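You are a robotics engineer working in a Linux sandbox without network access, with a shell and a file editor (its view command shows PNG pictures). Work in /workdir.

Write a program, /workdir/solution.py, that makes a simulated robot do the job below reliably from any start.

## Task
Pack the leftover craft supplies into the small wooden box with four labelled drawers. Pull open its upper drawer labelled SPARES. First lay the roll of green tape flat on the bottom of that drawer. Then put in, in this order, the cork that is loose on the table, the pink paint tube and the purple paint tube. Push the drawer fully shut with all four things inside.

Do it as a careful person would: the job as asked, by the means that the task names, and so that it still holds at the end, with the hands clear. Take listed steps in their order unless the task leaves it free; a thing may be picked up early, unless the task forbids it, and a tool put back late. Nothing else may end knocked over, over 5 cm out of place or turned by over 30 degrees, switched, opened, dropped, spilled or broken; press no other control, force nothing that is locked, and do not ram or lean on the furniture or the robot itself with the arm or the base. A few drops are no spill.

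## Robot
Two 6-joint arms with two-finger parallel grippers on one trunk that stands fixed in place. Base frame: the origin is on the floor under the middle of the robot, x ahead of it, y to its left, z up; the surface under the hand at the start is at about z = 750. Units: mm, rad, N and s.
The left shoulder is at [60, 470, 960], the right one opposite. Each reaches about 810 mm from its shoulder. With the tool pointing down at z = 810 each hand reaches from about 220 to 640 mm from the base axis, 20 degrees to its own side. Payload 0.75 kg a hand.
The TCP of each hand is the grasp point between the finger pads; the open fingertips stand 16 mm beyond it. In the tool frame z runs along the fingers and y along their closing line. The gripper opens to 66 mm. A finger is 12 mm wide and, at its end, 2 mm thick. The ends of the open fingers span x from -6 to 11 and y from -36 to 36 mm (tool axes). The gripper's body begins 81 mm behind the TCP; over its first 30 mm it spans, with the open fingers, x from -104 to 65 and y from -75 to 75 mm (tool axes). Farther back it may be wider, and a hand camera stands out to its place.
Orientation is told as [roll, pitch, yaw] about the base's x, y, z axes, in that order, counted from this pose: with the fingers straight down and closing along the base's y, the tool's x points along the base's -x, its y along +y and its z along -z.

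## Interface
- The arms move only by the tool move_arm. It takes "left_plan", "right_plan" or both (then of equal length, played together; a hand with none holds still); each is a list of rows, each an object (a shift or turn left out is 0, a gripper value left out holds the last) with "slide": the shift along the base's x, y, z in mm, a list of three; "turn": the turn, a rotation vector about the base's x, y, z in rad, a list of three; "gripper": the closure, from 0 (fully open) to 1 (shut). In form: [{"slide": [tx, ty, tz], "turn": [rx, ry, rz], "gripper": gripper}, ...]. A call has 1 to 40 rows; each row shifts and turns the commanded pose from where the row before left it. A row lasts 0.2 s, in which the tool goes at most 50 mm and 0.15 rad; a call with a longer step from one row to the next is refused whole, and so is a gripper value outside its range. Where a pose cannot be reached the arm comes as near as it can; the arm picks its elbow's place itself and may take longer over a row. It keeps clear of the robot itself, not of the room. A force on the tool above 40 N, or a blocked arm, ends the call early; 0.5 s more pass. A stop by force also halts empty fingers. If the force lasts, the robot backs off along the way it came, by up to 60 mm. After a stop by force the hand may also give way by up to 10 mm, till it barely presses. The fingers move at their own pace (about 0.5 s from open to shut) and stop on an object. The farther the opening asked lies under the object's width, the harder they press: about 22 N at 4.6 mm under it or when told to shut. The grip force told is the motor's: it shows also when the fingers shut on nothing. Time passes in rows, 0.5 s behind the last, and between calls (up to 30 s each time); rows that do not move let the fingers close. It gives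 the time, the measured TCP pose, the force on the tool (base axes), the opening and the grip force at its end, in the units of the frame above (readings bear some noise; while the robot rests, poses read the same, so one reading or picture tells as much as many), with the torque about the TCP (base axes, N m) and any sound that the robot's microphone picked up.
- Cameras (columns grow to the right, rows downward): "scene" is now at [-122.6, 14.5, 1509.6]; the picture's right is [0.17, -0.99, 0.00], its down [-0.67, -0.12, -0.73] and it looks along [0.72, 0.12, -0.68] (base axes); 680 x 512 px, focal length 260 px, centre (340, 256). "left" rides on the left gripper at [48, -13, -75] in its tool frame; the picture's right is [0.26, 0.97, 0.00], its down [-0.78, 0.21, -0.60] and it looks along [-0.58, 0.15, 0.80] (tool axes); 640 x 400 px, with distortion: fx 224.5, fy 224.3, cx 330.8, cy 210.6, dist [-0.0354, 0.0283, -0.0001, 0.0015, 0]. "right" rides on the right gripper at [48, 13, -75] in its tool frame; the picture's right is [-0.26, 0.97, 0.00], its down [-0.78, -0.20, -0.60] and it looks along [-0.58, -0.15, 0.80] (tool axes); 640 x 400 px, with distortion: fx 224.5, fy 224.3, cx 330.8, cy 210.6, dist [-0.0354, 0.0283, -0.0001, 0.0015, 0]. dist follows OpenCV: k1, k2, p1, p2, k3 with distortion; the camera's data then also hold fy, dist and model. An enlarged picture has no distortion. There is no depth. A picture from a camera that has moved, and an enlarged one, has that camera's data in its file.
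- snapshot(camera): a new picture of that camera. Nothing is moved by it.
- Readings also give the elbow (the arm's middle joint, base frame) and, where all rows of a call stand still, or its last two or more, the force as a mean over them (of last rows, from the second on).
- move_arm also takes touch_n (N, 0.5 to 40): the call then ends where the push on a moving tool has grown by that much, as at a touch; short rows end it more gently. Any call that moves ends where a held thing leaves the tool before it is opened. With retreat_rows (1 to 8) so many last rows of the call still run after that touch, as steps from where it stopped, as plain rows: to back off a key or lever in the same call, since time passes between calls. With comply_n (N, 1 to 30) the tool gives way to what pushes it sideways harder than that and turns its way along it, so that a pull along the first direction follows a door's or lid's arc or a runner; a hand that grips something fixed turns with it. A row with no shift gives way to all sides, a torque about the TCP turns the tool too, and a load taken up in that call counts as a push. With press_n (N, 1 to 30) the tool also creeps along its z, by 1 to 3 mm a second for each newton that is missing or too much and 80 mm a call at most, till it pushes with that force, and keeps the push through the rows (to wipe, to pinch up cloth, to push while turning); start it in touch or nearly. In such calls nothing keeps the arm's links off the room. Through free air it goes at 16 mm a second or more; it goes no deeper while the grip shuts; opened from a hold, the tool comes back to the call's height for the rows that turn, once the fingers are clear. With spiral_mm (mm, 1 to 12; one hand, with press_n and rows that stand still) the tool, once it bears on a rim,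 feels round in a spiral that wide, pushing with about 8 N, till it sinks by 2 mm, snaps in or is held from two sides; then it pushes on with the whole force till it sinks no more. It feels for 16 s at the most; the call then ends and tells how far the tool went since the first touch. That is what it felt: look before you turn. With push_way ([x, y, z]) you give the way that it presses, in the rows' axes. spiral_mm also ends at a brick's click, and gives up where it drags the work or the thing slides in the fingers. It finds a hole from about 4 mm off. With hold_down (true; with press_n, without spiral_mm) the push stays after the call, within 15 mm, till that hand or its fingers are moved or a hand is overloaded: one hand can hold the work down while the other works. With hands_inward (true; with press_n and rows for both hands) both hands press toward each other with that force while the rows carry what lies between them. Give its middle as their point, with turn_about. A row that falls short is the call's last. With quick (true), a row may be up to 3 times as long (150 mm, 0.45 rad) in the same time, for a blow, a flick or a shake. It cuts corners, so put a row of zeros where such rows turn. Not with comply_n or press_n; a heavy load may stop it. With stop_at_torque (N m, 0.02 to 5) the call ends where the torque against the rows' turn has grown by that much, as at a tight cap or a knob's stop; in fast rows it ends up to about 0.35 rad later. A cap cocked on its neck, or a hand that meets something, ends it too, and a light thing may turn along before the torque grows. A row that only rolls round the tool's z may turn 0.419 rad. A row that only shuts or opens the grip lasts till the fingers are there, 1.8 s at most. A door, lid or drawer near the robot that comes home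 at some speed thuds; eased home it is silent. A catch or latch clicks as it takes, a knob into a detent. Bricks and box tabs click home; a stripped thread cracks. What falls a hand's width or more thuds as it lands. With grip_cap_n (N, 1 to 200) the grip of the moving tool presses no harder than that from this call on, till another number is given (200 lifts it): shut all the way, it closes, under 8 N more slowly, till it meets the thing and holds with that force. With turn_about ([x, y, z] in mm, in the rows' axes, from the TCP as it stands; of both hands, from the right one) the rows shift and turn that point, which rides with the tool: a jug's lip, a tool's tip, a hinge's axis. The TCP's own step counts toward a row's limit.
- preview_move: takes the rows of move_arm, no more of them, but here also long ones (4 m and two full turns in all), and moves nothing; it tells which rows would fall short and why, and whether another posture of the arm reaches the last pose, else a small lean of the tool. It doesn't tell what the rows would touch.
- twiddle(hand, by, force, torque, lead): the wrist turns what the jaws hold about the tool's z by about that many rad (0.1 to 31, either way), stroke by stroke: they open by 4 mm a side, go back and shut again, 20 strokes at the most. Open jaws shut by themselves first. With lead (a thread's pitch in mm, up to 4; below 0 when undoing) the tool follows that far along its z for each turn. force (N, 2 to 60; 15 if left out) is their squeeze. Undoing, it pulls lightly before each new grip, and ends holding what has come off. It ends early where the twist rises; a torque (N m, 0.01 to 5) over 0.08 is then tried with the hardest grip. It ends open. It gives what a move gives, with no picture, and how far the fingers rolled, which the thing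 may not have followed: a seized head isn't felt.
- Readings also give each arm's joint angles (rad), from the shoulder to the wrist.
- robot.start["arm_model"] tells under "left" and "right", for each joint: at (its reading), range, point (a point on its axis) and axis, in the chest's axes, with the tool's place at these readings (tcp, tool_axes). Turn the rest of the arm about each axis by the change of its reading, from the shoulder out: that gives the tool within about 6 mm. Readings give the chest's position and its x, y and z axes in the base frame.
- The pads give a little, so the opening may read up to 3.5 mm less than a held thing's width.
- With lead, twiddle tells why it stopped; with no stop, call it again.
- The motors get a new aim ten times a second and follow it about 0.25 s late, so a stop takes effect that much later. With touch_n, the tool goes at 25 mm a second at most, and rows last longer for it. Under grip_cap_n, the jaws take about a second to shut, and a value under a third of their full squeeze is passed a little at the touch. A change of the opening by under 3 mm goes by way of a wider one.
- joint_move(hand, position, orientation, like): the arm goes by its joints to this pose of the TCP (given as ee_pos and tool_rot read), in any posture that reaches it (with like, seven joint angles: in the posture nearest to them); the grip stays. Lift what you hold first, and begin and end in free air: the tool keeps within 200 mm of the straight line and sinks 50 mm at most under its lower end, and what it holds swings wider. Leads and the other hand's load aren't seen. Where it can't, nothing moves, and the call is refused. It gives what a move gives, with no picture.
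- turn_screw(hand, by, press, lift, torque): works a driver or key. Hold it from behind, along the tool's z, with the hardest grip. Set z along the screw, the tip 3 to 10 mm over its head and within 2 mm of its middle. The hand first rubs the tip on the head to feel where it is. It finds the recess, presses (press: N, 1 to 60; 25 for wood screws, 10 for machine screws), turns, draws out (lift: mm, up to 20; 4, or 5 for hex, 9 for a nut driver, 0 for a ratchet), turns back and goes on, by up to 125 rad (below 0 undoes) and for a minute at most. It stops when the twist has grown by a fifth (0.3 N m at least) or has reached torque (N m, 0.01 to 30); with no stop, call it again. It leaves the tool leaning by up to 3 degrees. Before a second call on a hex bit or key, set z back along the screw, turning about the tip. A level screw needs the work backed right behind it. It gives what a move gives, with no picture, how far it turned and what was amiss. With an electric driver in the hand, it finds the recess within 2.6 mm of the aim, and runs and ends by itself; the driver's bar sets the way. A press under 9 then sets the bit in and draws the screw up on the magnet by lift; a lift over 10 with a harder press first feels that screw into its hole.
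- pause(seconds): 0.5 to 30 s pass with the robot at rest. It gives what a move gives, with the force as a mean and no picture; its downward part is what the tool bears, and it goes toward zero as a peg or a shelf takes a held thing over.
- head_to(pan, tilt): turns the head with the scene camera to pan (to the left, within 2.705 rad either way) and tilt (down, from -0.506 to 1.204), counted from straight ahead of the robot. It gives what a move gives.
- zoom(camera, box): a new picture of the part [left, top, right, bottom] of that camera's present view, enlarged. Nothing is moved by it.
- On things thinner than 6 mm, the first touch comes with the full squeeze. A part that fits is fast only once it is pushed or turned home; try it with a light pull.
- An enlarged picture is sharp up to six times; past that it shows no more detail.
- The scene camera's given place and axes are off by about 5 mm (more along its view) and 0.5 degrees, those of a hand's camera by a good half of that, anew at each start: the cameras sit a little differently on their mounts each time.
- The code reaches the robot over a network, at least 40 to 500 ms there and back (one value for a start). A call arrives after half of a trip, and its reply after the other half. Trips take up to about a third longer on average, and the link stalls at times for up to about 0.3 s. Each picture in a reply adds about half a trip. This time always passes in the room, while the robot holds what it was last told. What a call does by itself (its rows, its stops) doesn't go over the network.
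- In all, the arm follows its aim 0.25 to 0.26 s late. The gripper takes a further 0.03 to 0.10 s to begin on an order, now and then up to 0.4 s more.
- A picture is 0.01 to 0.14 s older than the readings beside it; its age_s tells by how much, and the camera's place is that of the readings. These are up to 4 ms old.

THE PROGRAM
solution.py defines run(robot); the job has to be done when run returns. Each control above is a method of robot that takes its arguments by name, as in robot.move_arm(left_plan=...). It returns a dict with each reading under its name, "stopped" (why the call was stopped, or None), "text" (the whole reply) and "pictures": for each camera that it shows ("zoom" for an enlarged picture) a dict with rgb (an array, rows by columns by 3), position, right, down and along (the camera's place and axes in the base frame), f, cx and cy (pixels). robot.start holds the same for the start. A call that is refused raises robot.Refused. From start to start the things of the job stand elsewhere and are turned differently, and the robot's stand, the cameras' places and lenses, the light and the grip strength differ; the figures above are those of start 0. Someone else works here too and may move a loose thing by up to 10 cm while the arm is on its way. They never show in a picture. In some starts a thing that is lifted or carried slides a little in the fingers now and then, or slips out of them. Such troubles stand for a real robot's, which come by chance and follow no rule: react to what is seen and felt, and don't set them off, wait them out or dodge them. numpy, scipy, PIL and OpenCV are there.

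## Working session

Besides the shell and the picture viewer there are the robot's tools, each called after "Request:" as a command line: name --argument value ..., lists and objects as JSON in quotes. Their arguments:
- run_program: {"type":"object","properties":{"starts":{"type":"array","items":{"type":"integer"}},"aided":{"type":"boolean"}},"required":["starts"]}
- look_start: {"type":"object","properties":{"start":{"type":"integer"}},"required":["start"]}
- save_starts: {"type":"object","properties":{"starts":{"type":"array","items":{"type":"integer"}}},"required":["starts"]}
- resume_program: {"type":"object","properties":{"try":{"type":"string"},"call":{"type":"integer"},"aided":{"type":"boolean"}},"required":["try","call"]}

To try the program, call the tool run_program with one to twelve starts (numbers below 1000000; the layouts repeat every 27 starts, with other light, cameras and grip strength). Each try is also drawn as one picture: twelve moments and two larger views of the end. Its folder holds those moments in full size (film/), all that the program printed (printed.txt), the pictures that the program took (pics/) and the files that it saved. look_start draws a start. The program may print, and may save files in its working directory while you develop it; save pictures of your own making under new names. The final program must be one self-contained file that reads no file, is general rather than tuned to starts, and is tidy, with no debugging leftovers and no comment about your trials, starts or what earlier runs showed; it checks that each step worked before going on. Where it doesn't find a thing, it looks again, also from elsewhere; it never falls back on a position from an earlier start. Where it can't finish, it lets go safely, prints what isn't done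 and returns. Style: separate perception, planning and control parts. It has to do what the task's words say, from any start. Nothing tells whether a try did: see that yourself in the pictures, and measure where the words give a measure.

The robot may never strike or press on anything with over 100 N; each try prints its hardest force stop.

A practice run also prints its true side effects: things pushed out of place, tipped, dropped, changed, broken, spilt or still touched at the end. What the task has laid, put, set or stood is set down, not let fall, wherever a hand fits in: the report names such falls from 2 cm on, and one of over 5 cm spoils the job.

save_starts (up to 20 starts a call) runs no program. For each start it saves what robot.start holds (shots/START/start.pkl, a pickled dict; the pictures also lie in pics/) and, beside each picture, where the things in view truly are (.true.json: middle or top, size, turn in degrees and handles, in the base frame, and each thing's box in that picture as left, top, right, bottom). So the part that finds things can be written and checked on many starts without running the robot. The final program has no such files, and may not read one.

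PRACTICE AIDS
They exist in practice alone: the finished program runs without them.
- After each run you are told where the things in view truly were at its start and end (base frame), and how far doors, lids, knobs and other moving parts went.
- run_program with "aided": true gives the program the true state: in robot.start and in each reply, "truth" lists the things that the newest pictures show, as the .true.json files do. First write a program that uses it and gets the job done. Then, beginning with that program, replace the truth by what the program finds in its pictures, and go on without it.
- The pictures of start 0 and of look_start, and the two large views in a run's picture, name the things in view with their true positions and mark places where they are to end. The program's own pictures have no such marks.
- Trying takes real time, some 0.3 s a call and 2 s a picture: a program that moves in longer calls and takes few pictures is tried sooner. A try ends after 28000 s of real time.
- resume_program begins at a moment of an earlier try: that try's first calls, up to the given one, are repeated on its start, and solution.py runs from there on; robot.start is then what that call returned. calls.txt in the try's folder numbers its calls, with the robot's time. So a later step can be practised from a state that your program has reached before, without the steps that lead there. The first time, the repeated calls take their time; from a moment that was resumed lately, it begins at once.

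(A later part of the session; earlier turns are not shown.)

View /workdir/view/a.png

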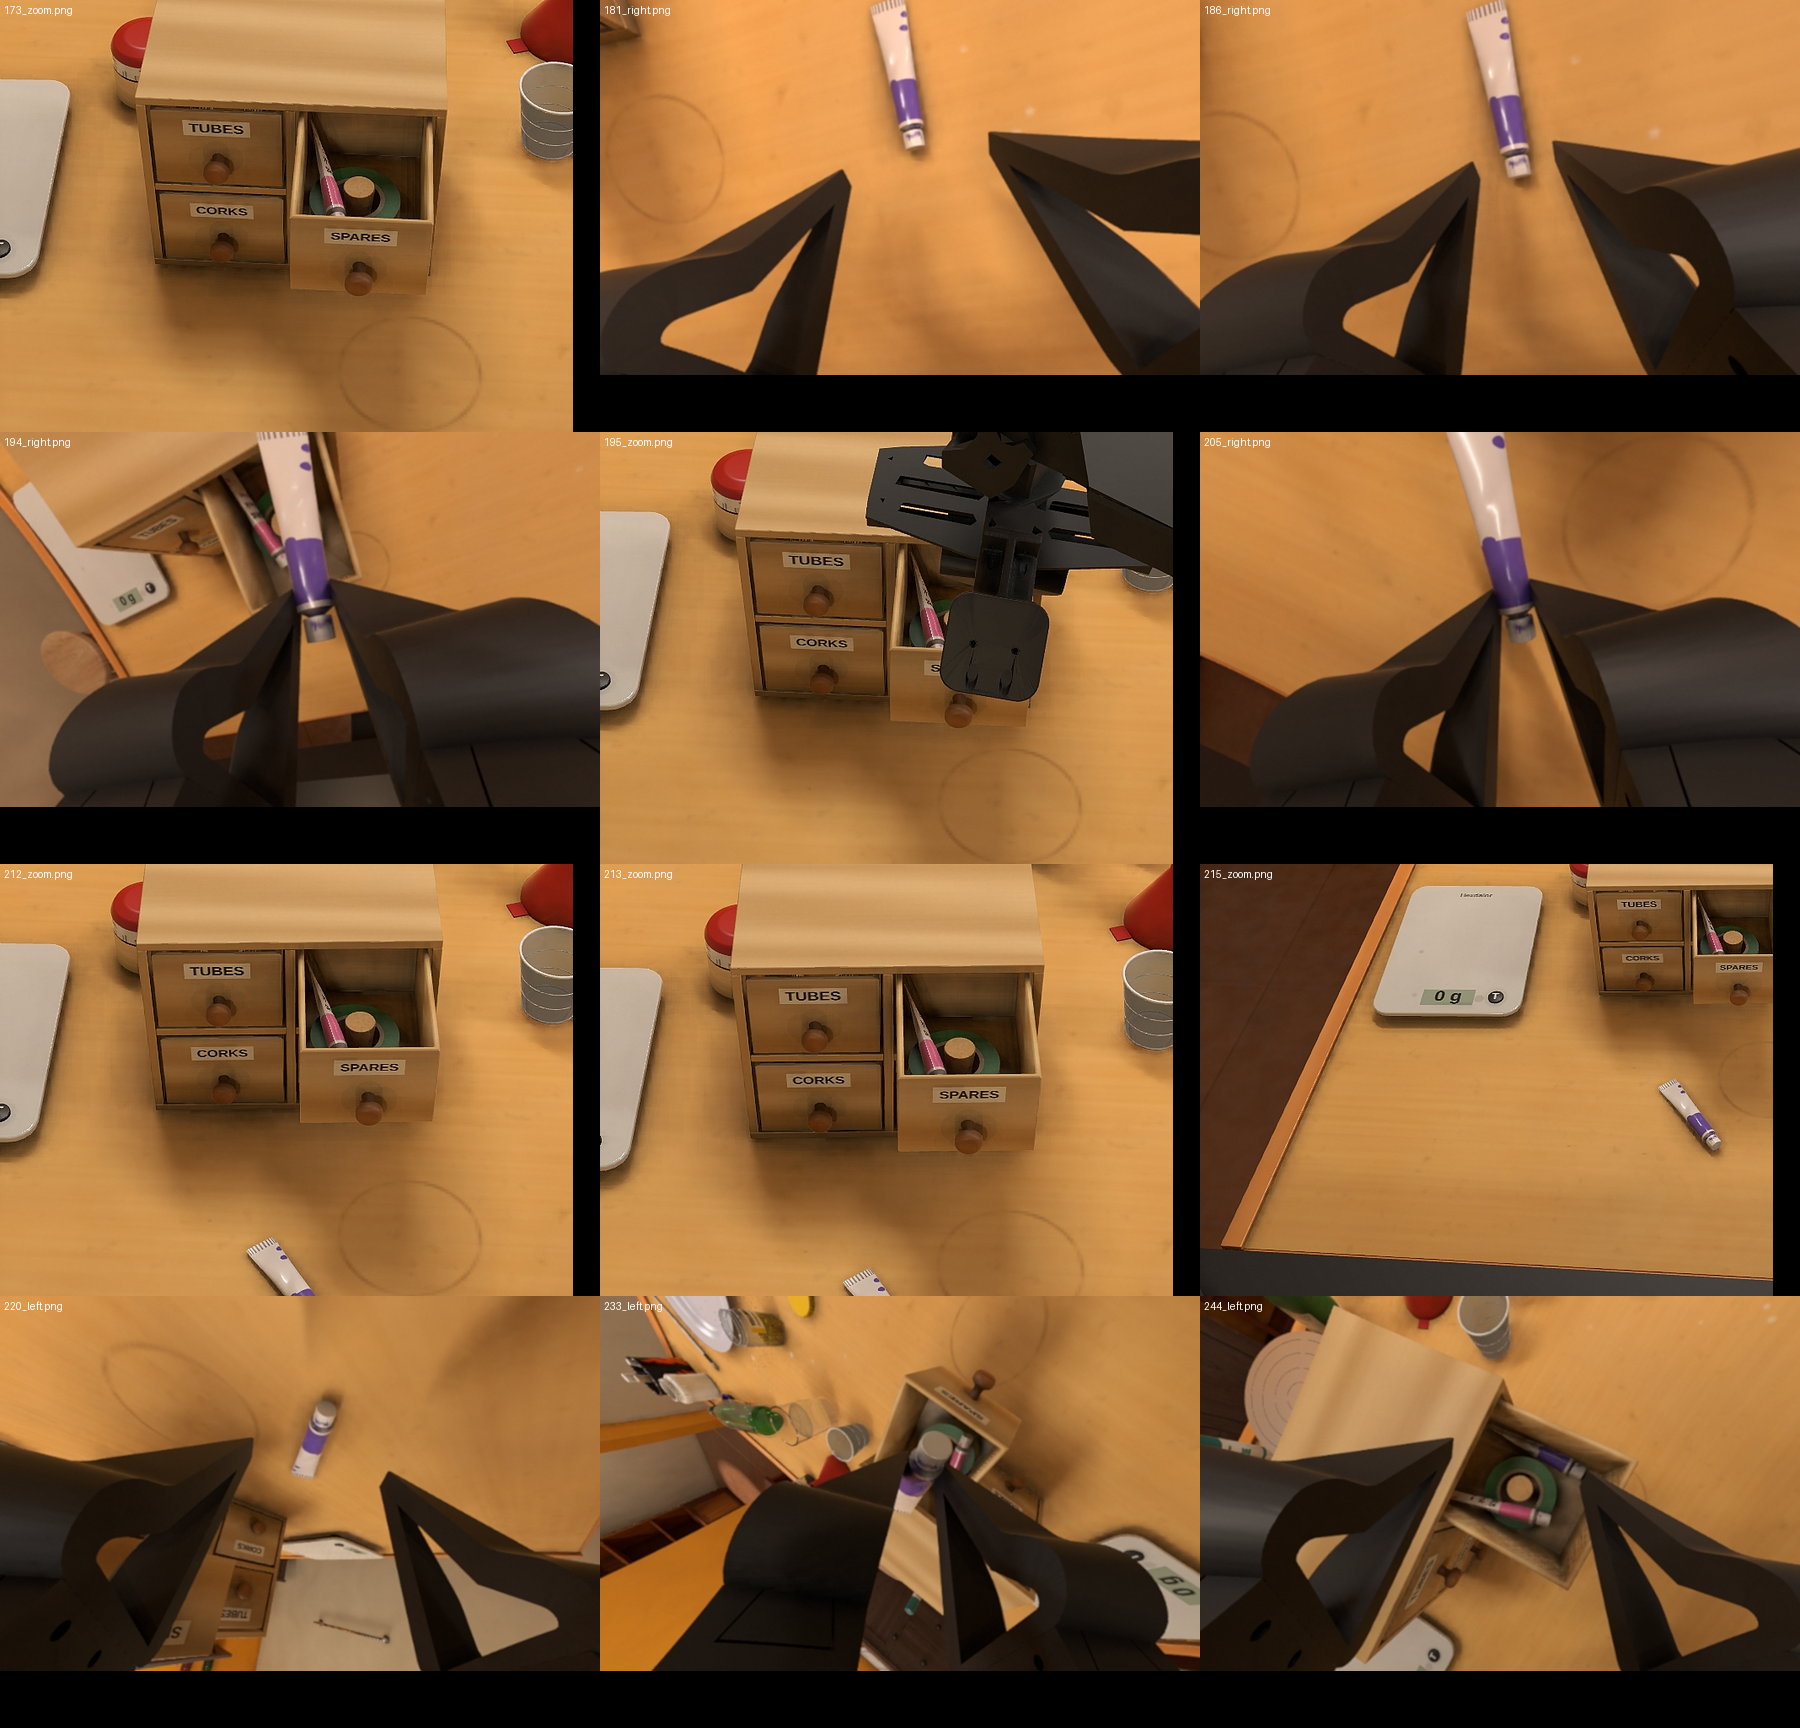

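```bash
cd /workdir; cat src/g_planning.py; cat lib/mk.sh lib/trace.py
```

```text
# =================================================================================================
# Planning
# =================================================================================================

def carried(frames, points):
    """apply() in single precision, laid out so that each coordinate is quick to reach."""
    ends = np.vstack([points.T, np.ones(len(points))]).astype(np.float32)
    return np.swapaxes(frames[..., :3, :].astype(np.float32) @ ends, -1, -2)


def shortfall(value, wanted):
    return np.maximum(wanted - value, 0) ** 2


class Room:
    """What a hand must keep clear of: the robot's trunk, the chest, and what lies about.

    What is packed counts only up to some height; above that it is light and gives way.
    """

    CORNER, CELL, SHAPE = np.array([-500.0, -700.0]), 2.0, (400, 700)
    CLUTTER_HEIGHT, PACKED_HEIGHT = 30, 35

    def __init__(self, base, drawer, loose, packed, covered):
        packed = [thing.moved(drawer.frame) for thing in packed]
        self.to_base, self.drawer = inv(base).astype(np.float32), drawer
        self.tape = next((thing for thing in packed if thing.body.hole), None)
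        heights = np.zeros((2,) + self.SHAPE, np.float32)
        heights[1] = drawer.floor
        heights[self._index(covered)] = self.CLUTTER_HEIGHT
        for thing in loose + packed:
            points = apply(thing.frame, thing.body.filling())
            np.maximum.at(heights, self._index(points), points[:, 2])
        heights[1] = np.minimum(heights[1], drawer.floor + self.PACKED_HEIGHT)
        self.heights = np.stack([cv2.dilate(layer, np.ones((size, size)))
                                 for layer, size in zip(heights, (5, 3))])

    def _index(self, points):
        return (self.drawer.bears(points).astype(int),) + tuple(
            np.clip((points[..., k] - self.CORNER[k]) / self.CELL, 0, self.SHAPE[k] - 1).astype(int)
            for k in (0, 1))

    def ground(self, points):
        """The height of what lies under the points."""
        return self.heights[self._index(points)]

    def wall_distance(self, points):
        """Distance from the trunk, the chest, its knobs and the drawer, all taken as solid."""
        ahead, _, up = (points @ row[:3] + row[3] for row in self.to_base[:3])
        boxes = [CHEST_BOX, self.drawer.box()] + self.drawer.knobs()
        return np.min([np.maximum(ahead - TRUNK_FRONT, up - TRUNK_TOP)]
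                      + [box_distance(points, *box) for box in boxes], axis=0)

    def entry_distance(self, points):
        """Distance from the walls for what may only be in the drawer or above it."""
        low, high = self.drawer.box(DRAWER_WALL)
        over_rim = np.minimum(points[..., 2] - self.drawer.rim, box_distance(points, *CHEST_BOX))
        under_top = -box_distance(points, low - Z * 50, high + Z * 6)
        in_mouth = -box_distance(points, low - Z * 50, (0, high[1], 999))
        return np.maximum(over_rim, np.maximum(under_top, in_mouth))

    def clearance(self, paths, points, entering=False, ground_margin=0.0):
        """The least clearance of points along paths; the ground may come closer by a margin."""
        points = carried(paths, points)
        walls = self.entry_distance(points) if entering else self.wall_distance(points)
        above = points[..., 2] - self.ground(points) + ground_margin
        return np.minimum(walls, above).min(axis=(0, -1))

    def resting_level(self, body, middles):
        """The level on which a thing comes to rest; only the tape bears a tube steadily."""
        level = np.full(len(middles), self.drawer.floor)
        if self.tape and not body.round:
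            distance = norm(middles[:, :2] - self.tape.middle[:2], axis=-1)
            level += 2 * self.tape.body.height * np.clip((33 - distance) / 8, 0, 1)
        return level


# A reach is the pose of the tool in the frame of a loose thing, a grasp that of the held thing in
# the tool frame. A way leads out of a place, by the mm of rise.
Pick = namedtuple("Pick", "reach grasp cost")
Place = namedtuple("Place", "tool way fall cost")
Plan = namedtuple("Plan", "hand thing reach grasp hint aside cost")


def first_of(batch):
    return type(batch)(*(field[0] for field in batch))


class Planner:
    """Finds poses for one hand that are in reach and keep clear of the room."""

    CLEARANCE, EASY_SPAN, APPROACH, ENTRY = 7.0, 574.0, 55.0, 85.0
    HOPELESS = 50
    PICK_BOUNDS = [(-4, 4), (-deg(58), deg(58)), (-1, 1), (0, 1)]

    def __init__(self, hand, calibration, room):
        self.hand, self.calibration, self.room = hand, calibration, room
        self.kinematics = calibration.kinematics[hand]
        self.shoulder = apply(calibration.base(), self.kinematics.shoulder)
        trunk = calibration.base()[:2, 3]
        self.handy = trunk - 330 * unit(trunk)

    def _reach(self, tools):
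        return apply(tools, -Z * self.kinematics.hand) - self.shoulder

    def _strain(self, tools):
        """A cost for poses near the end of the reach, a joint's stop or a straight wrist."""
        joints = self.calibration.joints(self.hand, tools)
        low, high = self.kinematics.limits.T
        slack, bend = np.minimum(joints - low, high - joints).min(-1), joints[..., 4]
        return (shortfall(self.EASY_SPAN, norm(self._reach(tools), axis=-1)) / 8
                + 400 * shortfall(slack, 0.3)
                + 4000 * shortfall(np.minimum(slack, bend - 0.2), 0.13))

    def within_reach(self, tool):
        """The pose, drawn back toward the shoulder as far as its reach requires."""
        reach = self._reach(tool)
        outward = reach * [1, 1, 0]
        excess = norm(outward) - np.sqrt((self.EASY_SPAN - 8) ** 2 - reach[2] ** 2)
        return shifted(tool, -unit(outward) * max(excess, 0))

    def heading_to(self, point):
        return np.arctan2(*(point - self.shoulder)[1::-1])

    def route(self, start, target, load, step):
        """Poses of a way over the table, for a hand whose fingers and load are these points."""
        points = np.vstack([load, HOUSING])
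        ends = np.stack([start, target])
        wanted = min(20, self.room.clearance(ends[:, None], points)[0] - 1)

        def over(level, back):
            stops = [self.within_reach(shifted(end, (-back, 0, max(0, level - end[2, 3]))))
                     for end in ends]
            stops = [start, shifted(start, -X * back)] + stops + [target]
            return np.concatenate([self._swing(a, b, step) for a, b in zip(stops, stops[1:])])

        def cost(path):
            return (len(path) + self._strain(path).max()
                    + shortfall(self.room.clearance(path[:, None], points)[0], wanted))

        return min((over(level, back) for level in (125, 175, 225, 275) for back in (0, 70)),
                   key=cost)

    def _swing(self, start, end, step):
        first, last = self.calibration.joints(self.hand, np.stack([start, end]))
        travel = np.abs(last - first) * [600, 600, 450, 250, 250, 250]
        count = int(np.ceil(max(norm(travel[3:]), norm(end[:3, 3] - start[:3, 3])) / step - 0.01))
        return self.calibration.tool(self.hand, np.linspace(first, last, count + 1))[1:]

    def knob_grip(self):
        """The tool's pose for holding the knob, and its cost over the drawer's whole travel."""
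        drawer = self.room.drawer
        rot = tool_rotation(0, deg([55, 62, 69, 76]), 0)
        tools = pose(drawer.knob - rot @ PAD, rot)
        ends = pose(np.outer([drawer.out, drawer.out - DRAWER_TRAVEL], X))[:, None] @ tools
        cost = (self._strain(ends).max(axis=0) + np.arange(len(rot))
                + norm(self._reach(ends[0]), axis=-1) / 30)
        return tools[cost.argmin()], cost.min()

    def _approach_cost(self, body, tools, entering=False):
        path = tools @ pose(np.outer([0, 0.4, 1], -Z * self.APPROACH))[:, None]
        fingers = finger_points(body.loose if entering else body.gape)
        clearance = np.minimum(self.room.clearance(path, fingers, entering, self.CLEARANCE),
                               self.room.clearance(path, HOUSING))
        return 2 * shortfall(clearance, self.CLEARANCE) + self._strain(path[::2]).max(axis=0)

    def _pick(self, thing, flip, variables):
        """The variables are the hand's yaw and lean, and where the thing is pinched."""
        yaw, lean, along, height = variables
        body = thing.body
        rot = tool_rotation(0, lean, flip * np.pi)
        tip_drop = -(rot[:, 2] @ (finger_edges(0)[0, 0] - PAD).T).min(axis=-1)
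        level = np.interp(height, (0, 1), body.tip_heights) + tip_drop - body.height
        spot = body.pinch + np.outer(along, (body.leeway, 0))
        steepness = rot[:, 2] @ unit(HAND_CAMERA - PAD)
        tools = pose(np.column_stack([spot, level]) - rot @ PAD, rot)
        skew = yaw / 4 * body.skew
        pivot = pose(np.column_stack([spot * (not body.round), level]))
        swivel = pose(rot=turn(np.outer(yaw if body.round else skew, Z)))
        reach = pivot @ swivel @ inv(pivot) @ tools
        cost = (self._approach_cost(body, thing.frame @ reach, self.room.drawer.bears(thing.middle))
                + 60 * shortfall(steepness, 0.65) + 3 * lean ** 2 + height + 30 * skew ** 2
                + np.where(along < 0, 1, 8) * along ** 2)
        return Pick(reach, inv(tools), cost)

    def _place(self, body, grasp, variables):
        """The variables are the place, yaw and tilt, the gap to the ground and the way's slant."""
        x, y, yaw, roll, pitch, gap, slant_x, slant_y = variables
        room = self.room
        rot = Rotation.from_euler("ZYX", np.column_stack([yaw, pitch, roll])).as_matrix()
        frames = pose(np.column_stack([x, y, 0 * x + room.drawer.rim]), rot)
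        points = carried(frames, body.points)
        ground = room.ground(points)
        frames[:, 2, 3] += gap - (points[..., 2] - ground).min(axis=-1)
        fall = frames[:, 2, 3] - body.height - room.resting_level(body, frames[:, :3, 3])
        headroom = room.drawer.rim - apply(frames, body.points)[..., 2].max(axis=-1)
        way = np.column_stack([slant_x, slant_y, 1 + 0 * x])
        rises = np.array([0, 0.1, 0.2, 0.32, 0.45, 0.6, 0.8, 1]) * self.ENTRY
        path = pose(rises[:, None, None] * way) @ frames
        tools = path @ inv(grasp)
        clearance = np.min([
            room.clearance(path, body.points, True, self.CLEARANCE),
            room.clearance(tools[[0, 1, 2, 4]], finger_points(body.loose), True, 4),
            room.clearance(tools[[0, 3]], HOUSING)], axis=0)
        sideways = np.sum(way * tools[0, :, :3, 1], axis=-1)
        cost = (shortfall(clearance, self.CLEARANCE) + 0.03 * fall ** 2 + 0.05 * gap ** 2
                + shortfall(headroom, 6) / 2 + self._strain(tools[[0, -1]]).max(axis=0)
                + 0.015 * shortfall(room.drawer.floor + 20, ground.max(axis=-1))
                + 12 * sideways ** 2 + 8 * (roll ** 2 + pitch ** 2) + slant_x ** 2 + slant_y ** 2)
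        return Place(tools[0], way, fall, cost)

    def _place_bounds(self, body):
        """The cork goes into the tape's hole, where it leaves the most room for the tubes."""
        low, high = self.room.drawer.box(DRAWER_WALL + 10)
        if body.name == "cork" and self.room.tape:
            low, high = self.room.tape.middle - 2, self.room.tape.middle + 2
        roll, pitch = deg((28, 20) if body.round else (55, 35))
        return [(low[0], min(high[0], 5)), (low[1], high[1]), (-4, 4), (-roll, roll),
                (-pitch, pitch), (1.5, 18), (-1.1, 0.5), (-0.8, 0.8)]

    def place(self, held, hint):
        """The best place in the drawer for a thing that is held so."""
        tries = [minimise(lambda variables: self._place(*held, variables).cost,
                          self._place_bounds(held.body), 80, 70, seed, start)
                 for seed, start in enumerate([hint, None, None])]
        return first_of(self._place(*held, min(tries, key=lambda t: t[1])[0][:, None]))

    def into_drawer(self, thing, flip, seed):
        """A grasp that suits both the pick and some place in the drawer."""
        def cost(variables):
            pick = self._pick(thing, flip, variables[:4])
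            return pick.cost + self._place(thing.body, pick.grasp, variables[4:]).cost

        bounds = self.PICK_BOUNDS + self._place_bounds(thing.body)
        best, total = minimise(cost, bounds, 96, 90, seed)
        pick = first_of(self._pick(thing, flip, best[:4, None]))
        return Plan(self.hand, thing, pick.reach, pick.grasp, best[4:], None, total)

    def _spot(self, body, grasp, variables):
        """The variables are a place and a yaw on the table, between the robot and the chest."""
        x, y, yaw = variables
        frames = pose(np.column_stack([x, y, 0 * x + body.height]), turn(np.outer(yaw, Z)))
        around = circle(norm(body.points, axis=1).max() + 20, 0)
        crowded = sum(np.mean(self.room.ground(carried(frames, points)) > 1, axis=-1)
                      for points in (around, body.points))
        return frames, (self._approach_cost(body, frames @ inv(grasp)) + 200 * crowded
                        + norm(frames[:, :2, 3] - self.handy, axis=-1) / 25
                        + 3 * yaw ** 2 * (not body.round))

    def _spot_bounds(self):
        x, y = self.handy
        return [(x - 30, x + 70), (y - 160, y + 160), (-4, 4)]

    def spot(self, held):
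        """A free place on the table for a thing that is held so."""
        best, _ = minimise(lambda variables: self._spot(*held, variables)[1],
                           self._spot_bounds(), 60, 40)
        return self._spot(*held, best[:, None])[0][0]

    def aside(self, thing, flip):
        """A grasp that suits both the pick and some free place on the table."""
        def cost(variables):
            pick = self._pick(thing, flip, variables[:4])
            return pick.cost + self._spot(thing.body, pick.grasp, variables[4:])[1]

        best, total = minimise(cost, self.PICK_BOUNDS + self._spot_bounds(), 84, 60)
        pick = first_of(self._pick(thing, flip, best[:4, None]))
        spot = self._spot(thing.body, pick.grasp, best[4:, None])[0][0]
        return Plan(self.hand, thing, pick.reach, pick.grasp, None, spot, total)

    def can_reach(self, thing):
        return norm(thing.middle - self.shoulder) < self.EASY_SPAN + 190


def plan_move(planners, thing):
    """The plan for a loose thing: into the drawer, or first to a handier place; or None."""
    def direct(thing, seeds):
        return min((planner.into_drawer(thing, flip, seed) for planner in planners
                    if planner.can_reach(thing) for flip in (0, 1) for seed in seeds),
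                   key=lambda plan: plan.cost, default=Plan(*[None] * 6, np.inf))

    best = direct(thing, [0])
    if best.cost > 10:
        best = min(best, direct(thing, [1, 2]), key=lambda plan: plan.cost)
    if best.cost > 22:
        detour = plan_aside(planners, thing)
        if detour and direct(Thing(thing.body, detour.aside), [0, 1]).cost + 10 < best.cost:
            return detour
    return best if best.cost < Planner.HOPELESS else None


def plan_aside(planners, thing):
    """The plan for moving a loose thing to a handy place, or None."""
    bodies = [thing.body] + [thing.body.askew()] * (not thing.body.round)
    plans = [planner.aside(Thing(body, thing.frame), flip) for planner in planners
             if planner.can_reach(thing) for body in bodies for flip in (0, 1)]
    return min((plan for plan in plans if plan.cost < Planner.HOPELESS),
               key=lambda plan: plan.cost + 5 * plan.thing.body.skew, default=None)


def over_table(spot, held):
    """The tool's pose for a held thing to be just over a spot, with the hand off the table."""
    tool = spot @ inv(held.frame)
    lowest = apply(tool, np.vstack([finger_points(held.body.gape), HOUSING]))[:, 2].min()
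    return shifted(tool, Z * max(1, 2 - lowest))


def drawer_stages(start, end):
    """Stops on a drawer's way: a short last stage, and short ones before it when going in."""
    near = end + np.clip((start - end) / 2, -8, 8)
    count = int(np.ceil((start - near) / 22)) if end < start else 1
    return [*np.linspace(start, near, count + 1)[1:], end]
#!/bin/sh
cat /workdir/src/*.py "$@" > /workdir/solution.py

import pickle,time,sys
np.set_printoptions(precision=1,suppress=True,linewidth=250)
LOG=[]; TXT=open('trace.txt','w'); P={}; NC=[0]
def say(*a): print(NC[0],*a,file=TXT,flush=True)
def wrap(cls,name,after):
    f=getattr(cls,name) if cls else globals()[name]
    def g(*a,**k):
        r=f(*a,**k); after(r,*a,**k); return r
    setattr(cls,name,g) if cls else globals().__setitem__(name,g)
def caller():
    f=sys._getframe(); n=[]
    while f:
        if isinstance(f.f_locals.get('self'),Packer) and f.f_code.co_name not in('persist','advance','work','check','<lambda>','<listcomp>','<dictcomp>'): n.append(f.f_code.co_name)
        f=f.f_back
    return '<'.join(n[:2])
def tw(F): t=untwist(F); return np.r_[t[:3],np.degrees(t[3:])]
def st(th): return None if th is None else (th.body.name,[b.height for b in SUPPLIES[th.body.name]].index(th.body.height),th.frame)
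def keep(v,cam):
    p=P['p']; LOG.append(dict(n=NC[0],tag=caller(),cam=cam,rgb=cv2.imencode('.png',v.rgb)[1],pic={k:x for k,x in P['pic'].items() if k!='rgb'},frame=v.frame,tools={h:a.tool for h,a in p.arms.items()},open={h:a.opening for h,a in p.arms.items()},base=p.calibration.base(),drawer=p.drawer and tuple(p.drawer),truth=P.get('truth'),fits=[],packed=[st(t) for t in p.packed.values()],joints={h:a.joints for h,a in p.arms.items()},mounts=p.calibration.mounts))
def on_call(r,s,control,**k):
    NC[0]+=1
    if r.get('pictures'): P['pic']=list(r['pictures'].values())[0]
    P['truth']=r.get('truth')
    t=r.get('text','')
    if r.get('stopped'): say('STOPPED',r['stopped']); print(NC[0],'STOPPED',caller())
    for l in t.splitlines():
        if any(w in l.lower() for w in('sound','thud','click','heard','short')): say('TEXT',l[:200])
wrap(Link,'call',on_call)
wrap(Packer,'__init__',lambda r,s,robot:P.__setitem__('p',s))
wrap(Eyes,'zoom',lambda r,s,*a:keep(r,'zoom')); wrap(Eyes,'from_hand',lambda r,s,arm:keep(r[0],arm.hand))
def on_follow(r,s,poses,free=True):
    T=np.asarray(poses)[-1]; e=s.tool
    say(caller(),s.hand[0],len(poses),T[:3,3],'err',e[:3,3]-T[:3,3],'%.1f'%np.degrees(angle_between(e,T)),'F',s.link.readings[s.hand+'_force'],'w',s.opening,'el %.2f'%s.joints[2],r or '')
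wrap(Arm,'follow',on_follow)
wrap(Arm,'set_opening',lambda r,s,o,**k:say(caller(),'opening',round(o,1),'->',s.opening,'tcp',s.tool[:3,3]))
def on_add(r,s,h,q,f): say('sight',h,'%.2f'%f.share,'res',tw(inv(f.frame)@s.camera(h,q)))
wrap(Calibration,'add',on_add)
wrap(Calibration,'follow_chest',lambda r,s,m:say('chest moved',tw(m),'total',tw(s.motion)))
wrap(Workbench,'inspect_chest',lambda r,s:say('drawer out %.1f'%s.drawer.out))
wrap(Workbench,'search_table',lambda r,s,v:say('loose',{n:t.frame[:3,3] for n,t in s.loose.items()}))
wrap(None,'search_level',lambda r,v,n,*a:say('  search',n,r and (r.thing.frame[:3,3],SUPPLIES[n].index(r.thing.body),'%.2f %.2f'%(r.quality,r.in_view))))
def on_fit(r,views,thing,*a,**k):
    c=caller()
    if 'search' in c or 'look_in_drawer' in c: return
    say('  fit',c,thing.body.name,'moved',r.thing.frame[:3,3]-thing.frame[:3,3],np.degrees(rotvec(r.thing.frame[:3,:3]@thing.frame[:3,:3].T)),'%.2f %.2f'%(r.quality,r.in_view))
    LOG[-1]['fits'].append((st(thing),st(r.thing),r.quality,r.in_view,views[0].frame))
wrap(None,'fit_thing',on_fit)
wrap(None,'plan_move',lambda r,pl,th:say('PLAN',th.body.name,r and (r.hand,'%.1f'%r.cost,'aside' if r.aside is not None else '','lean %.0f'%np.degrees(np.arccos(-r.grasp[2,2])),'steep %.2f'%(unit(HAND_CAMERA-PAD)@r.grasp[:3,2]))))
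wrap(None,'plan_aside',lambda r,pl,th:say('ASIDE',th.body.name,r and (r.hand,'%.1f'%r.cost,'skew %.0f'%np.degrees(angle_between(r.reach,inv(r.grasp))),'lean %.0f'%np.degrees(np.arccos(-r.grasp[2,2])))))
wrap(Planner,'place',lambda r,s,h,hint:say('PLACE',h.body.name,'cost %.1f fall %.1f'%(r.cost,r.fall),'at',(r.tool@h.frame)[:3,3],'ypr',Rotation.from_matrix((r.tool@h.frame)[:3,:3]).as_euler('ZYX',degrees=True),'way',r.way))
wrap(None,'search_drawer',lambda r,v,n,d:(say('INDRAWER',n,r and ('%.2f %.2f'%(r.quality,r.in_view),r.thing.middle,'top %.0f'%r.thing.points[:,2].max(),'tilt %.0f'%np.degrees(np.arccos(r.thing.frame[2,2])))),LOG[-1]['fits'].append((None,r and st(r.thing),r and r.quality,0,v[1].frame))))
wrap(None,'sticks_out',lambda r,*a:r and say('STICKS OUT'))
wrap(None,'seen_in_hand',lambda r,v,h:r is not h and say('SLID',tw(inv(pose(PAD))@r.frame@inv(h.frame)@pose(PAD))))
def on_fc(r,view,*a):
    c=caller()
    if 'calibrate' not in c: say('  fit_camera',c,r and ('%.2f'%r.share,apply(view.frame@inv(r.frame),Z*85)-Z*85))
wrap(None,'fit_camera',on_fc)
wrap(Packer,'retreat',lambda r,s:say('RETREAT',sys.exc_info()[1]))
_run=run
def run(robot):
    t=time.time()
    try: _run(robot)
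    finally:
        pickle.dump(LOG,open('log.pkl','wb')); print('real %.0f s, cpu %.0f s'%(time.time()-t,time.process_time()))

def angle_between(a, b):
    return norm(rotvec(b[..., :3, :3] @ np.swapaxes(a[..., :3, :3], -1, -2)), axis=-1)
```

```bash
cd /workdir; cat src/b_models.py
```

```text
# =================================================================================================
# Shapes of the chest, the supplies and the gripper
# =================================================================================================

TABLE_LEVEL = 750.0
TRUNK_FRONT, TRUNK_TOP = 178.0, 848.0
CHEST_HALF_WIDTH, CHEST_DEPTH, CHEST_HEIGHT = 105, 140, 170
CHEST_BOX = ((0, -CHEST_HALF_WIDTH, 0), (CHEST_DEPTH, CHEST_HALF_WIDTH, CHEST_HEIGHT))
CELLS = grid((51, -51), (126, 44))
CELL_HALF, FRONT_HALF = np.array([48.0, 38.0]), np.array([45.0, 35.3])
LABEL_SHIFT, LABEL_HALF = np.array([0, 18.5]), np.array([23.1, 7.2])
KNOB_OUT, KNOB_DROP, KNOB_RADIUS = 16.0, 9.5, 9.0
DRAWER_LENGTH, DRAWER_WALL, DRAWER_TRAVEL = 128.0, 3.3, 95.0


class Drawer(namedtuple("Drawer", "cell out")):
    """The drawer in a cell (y, z) of the chest, pulled out by some way."""

    def box(self, inset=0.0):
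        return (np.append(-self.out, self.cell - FRONT_HALF) + inset,
                np.append(DRAWER_LENGTH - self.out, self.cell + FRONT_HALF) - inset)

    @property
    def frame(self):
        return pose(-X * self.out)

    @property
    def floor(self):
        return self.box(DRAWER_WALL)[0][2]

    @property
    def rim(self):
        return self.box()[1][2]

    @property
    def mouth(self):
        """Corners of the opening that is clear of the chest."""
        low, high = self.box(DRAWER_WALL)
        return grid((low[0], 0), (low[1], high[1]), [self.rim])

    @property
    def knob(self):
        return np.array([-self.out - KNOB_OUT, self.cell[0], self.cell[1] - KNOB_DROP])

    def knobs(self):
        """Boxes around all four knobs with their stems."""
        balls = [Drawer(cell, self.out * np.allclose(cell, self.cell)).knob for cell in CELLS]
        return [(ball - KNOB_RADIUS, ball + KNOB_RADIUS + X * KNOB_OUT) for ball in balls]

    def bears(self, points):
        """Which points are in the drawer or above it."""
        low, high = self.box()
        return box_distance(points, low, high + Z * 500) < 0

    def intrusion(self, points):
        """How deep the deepest of some points lies beyond the inside of the floor and walls."""
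        low, high = self.box(DRAWER_WALL)
        beyond = box_distance(points, low, high + Z * 500)
        return np.minimum(beyond, self.rim - points[..., 2]).max(axis=-1)


class Body:
    """A supply in one of the postures in which it rests: z is up, the origin is its middle.

    It is lofted through elliptic sections (place on its axis, two radii). The fingers pinch it
    along y, at a point (x, y) or up to some leeway along x from it, with their tips between two
    heights over the ground.
    """

    def __init__(self, name, sections, pitch, width, tip_heights, pinch=(0, 0), leeway=0.0,
                 hole=0.0, band=0.0):
        self.name, self.width, self.hole, self.band = name, width, hole, band
        self.sections, self.posture = np.array(sections, float), turn(Y * deg(pitch))
        self.tip_heights, self.pinch, self.leeway = tip_heights, np.array(pinch, float), leeway
        self.gape, self.loose = 42.0 if hole else width + 20, width + 7
        self.round, self.skew = pitch % 180 == 0, 0.0
        self.points = self.loft(9, 24 if hole else 8)
        self.height = -self.loft(1, 24)[:, 2].min()

    def askew(self):
        """The body as it is pinched askew, with a wide gape; the closing fingers turn it."""
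        other = copy.copy(self)
        other.skew, other.gape, other.loose = 0.85, self.gape + 22, self.gape + 22
        return other

    def ring(self, place, count=24, scale=1.0):
        radii = [np.interp(place, self.sections[:, 0], self.sections[:, k]) for k in (1, 2)]
        return circle(radii[0] * scale, place, count, radii[1] * scale) @ self.posture.T

    def loft(self, spacing, count, scale=1.0, span=None):
        first, last = span or self.sections[[0, -1], 0]
        places = np.linspace(first, last, int((last - first) / spacing) + 2)
        return np.vstack([self.ring(place, count, scale) for place in places])

    def filling(self):
        inner = self.hole / self.sections[0, 1]
        return np.vstack([self.loft(1.5, 120, scale) for scale in np.linspace(inner, 1, 10)])


def tube_body(name, length, cap, barrel, crimp):
    end = length / 2
    sections = [(-end, cap, cap), (11 - end, cap, cap), (14.5 - end, barrel, barrel),
                (-4, 0.8 * barrel, 1.13 * barrel), (end - 5.5, 0.8, crimp), (end, 0.8, crimp)]
    return Body(name, sections, 94, 2.1 * barrel, (1, 1), (-4, 0), 26, band=17)


CORK_SECTIONS = [(-16, 8.3, 8.3), (16, 10.7, 10.7)]
SUPPLIES = {
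    "tape": [Body("tape", [(-9.5, 31, 31), (9.5, 31, 31)], 0, 13.5, (3, 6), (0, 24.2), hole=17.5)],
    "cork": [Body("cork", CORK_SECTIONS, 0, 21, (14, 21)),
             Body("cork", CORK_SECTIONS, 85.7, 20, (3, 3)),
             Body("cork", CORK_SECTIONS, 180, 19, (14, 21))],
    "pink tube": [tube_body("pink tube", 95, 5.5, 6.6, 9.5)],
    "purple tube": [tube_body("purple tube", 97, 6.5, 7.7, 11)],
}


class Thing(namedtuple("Thing", "body frame")):
    @property
    def middle(self):
        return self.frame[:3, 3]

    @property
    def points(self):
        return apply(self.frame, self.body.points)

    def moved(self, frame):
        return Thing(self.body, frame @ self.frame)

    def laid_on(self, level):
        yaw = np.arctan2(self.frame[1, 0], self.frame[0, 0])
        return Thing(self.body, flat_pose(*self.middle[:2], level + self.body.height, yaw))

    def unrolled(self):
        """A tube turned about its length so that its y is level."""
        along = self.frame[:3, 0]
        across = unit(np.cross(Z, along))
        return Thing(self.body, pose(self.middle,
                                     np.column_stack([along, across, np.cross(along, across)])))


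FULL_OPENING = 66.0
PAD, HAND_CAMERA = np.array([3.5, 0, 9.0]), np.array([48.0, 0, -75])
# Sections of a finger: z, least and most x, least and most y outward from the pad.
FINGER = np.array([(16, -1, 8.4, 0, 2), (0, -7, 12.5, 0, 8.8), (-38, -21, 22, 4, 25),
                   (-53, -28, 26, 6, 27), (-78, -28, 26, 6, 27)])
GRIPPER_BOXES = [((-38, -76, -105), (30, 76, -78)), ((36, -26, -97), (65, 26, -72)),
                 ((-115, -23, -145), (-40, 23, -97)), ((-40, -38, -235), (30, 38, -105))]


def finger_edges(opening, depths=FINGER[:, 0]):
    """Points on the long edges of the fingers, by finger and depth (tool z)."""
    bounds = np.array([np.interp(depths, FINGER[::-1, 0], FINGER[::-1, k]) for k in range(5)])
    edges = np.stack([bounds[[i, j, 0]].T for i in (1, 2) for j in (3, 4)], 1) + Y * opening / 2
    return np.stack([edges, edges * [1, -1, 1]])


def finger_points(opening):
    return finger_edges(opening, np.linspace(16, -78, 22)).reshape(-1, 3)


def edge_points(low, high, spacing):
    """Points on the edges of a box, but for those of its back."""
    lattice = grid(*[np.linspace(a, b, int((b - a) / spacing) + 2) for a, b in zip(low, high)])
    on_edge = np.sum((lattice == low) | (lattice == high), axis=1) >= 2
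    return lattice[on_edge & (lattice[:, 2] > low[2])]


HOUSING = np.vstack([edge_points(*box, spacing)
                     for box, spacing in zip(GRIPPER_BOXES, (8, 7, 9, 35))])
```

```bash
cd /workdir; lib/mk.sh lib/trace.py; cat lib/brief.sh
```

```text
#!/bin/sh
grep -E "PLAN|ASIDE|PLACE|INDRAWER|SLID|STICKS|RETREAT|TEXT|FAULT|STOPPED| loose " /workdir/runs/$1/trace.txt | grep -v "heard: thud" | sed -E "s/array\(//g; s/\]\)/]/g; s/'//g; s/ +/ /g; s/ way .*//; s/ tube//g" | awk -v a=${2:-0} -v b=${3:-9999} '$1>=a && $1<=b' | cut -c1-150
```

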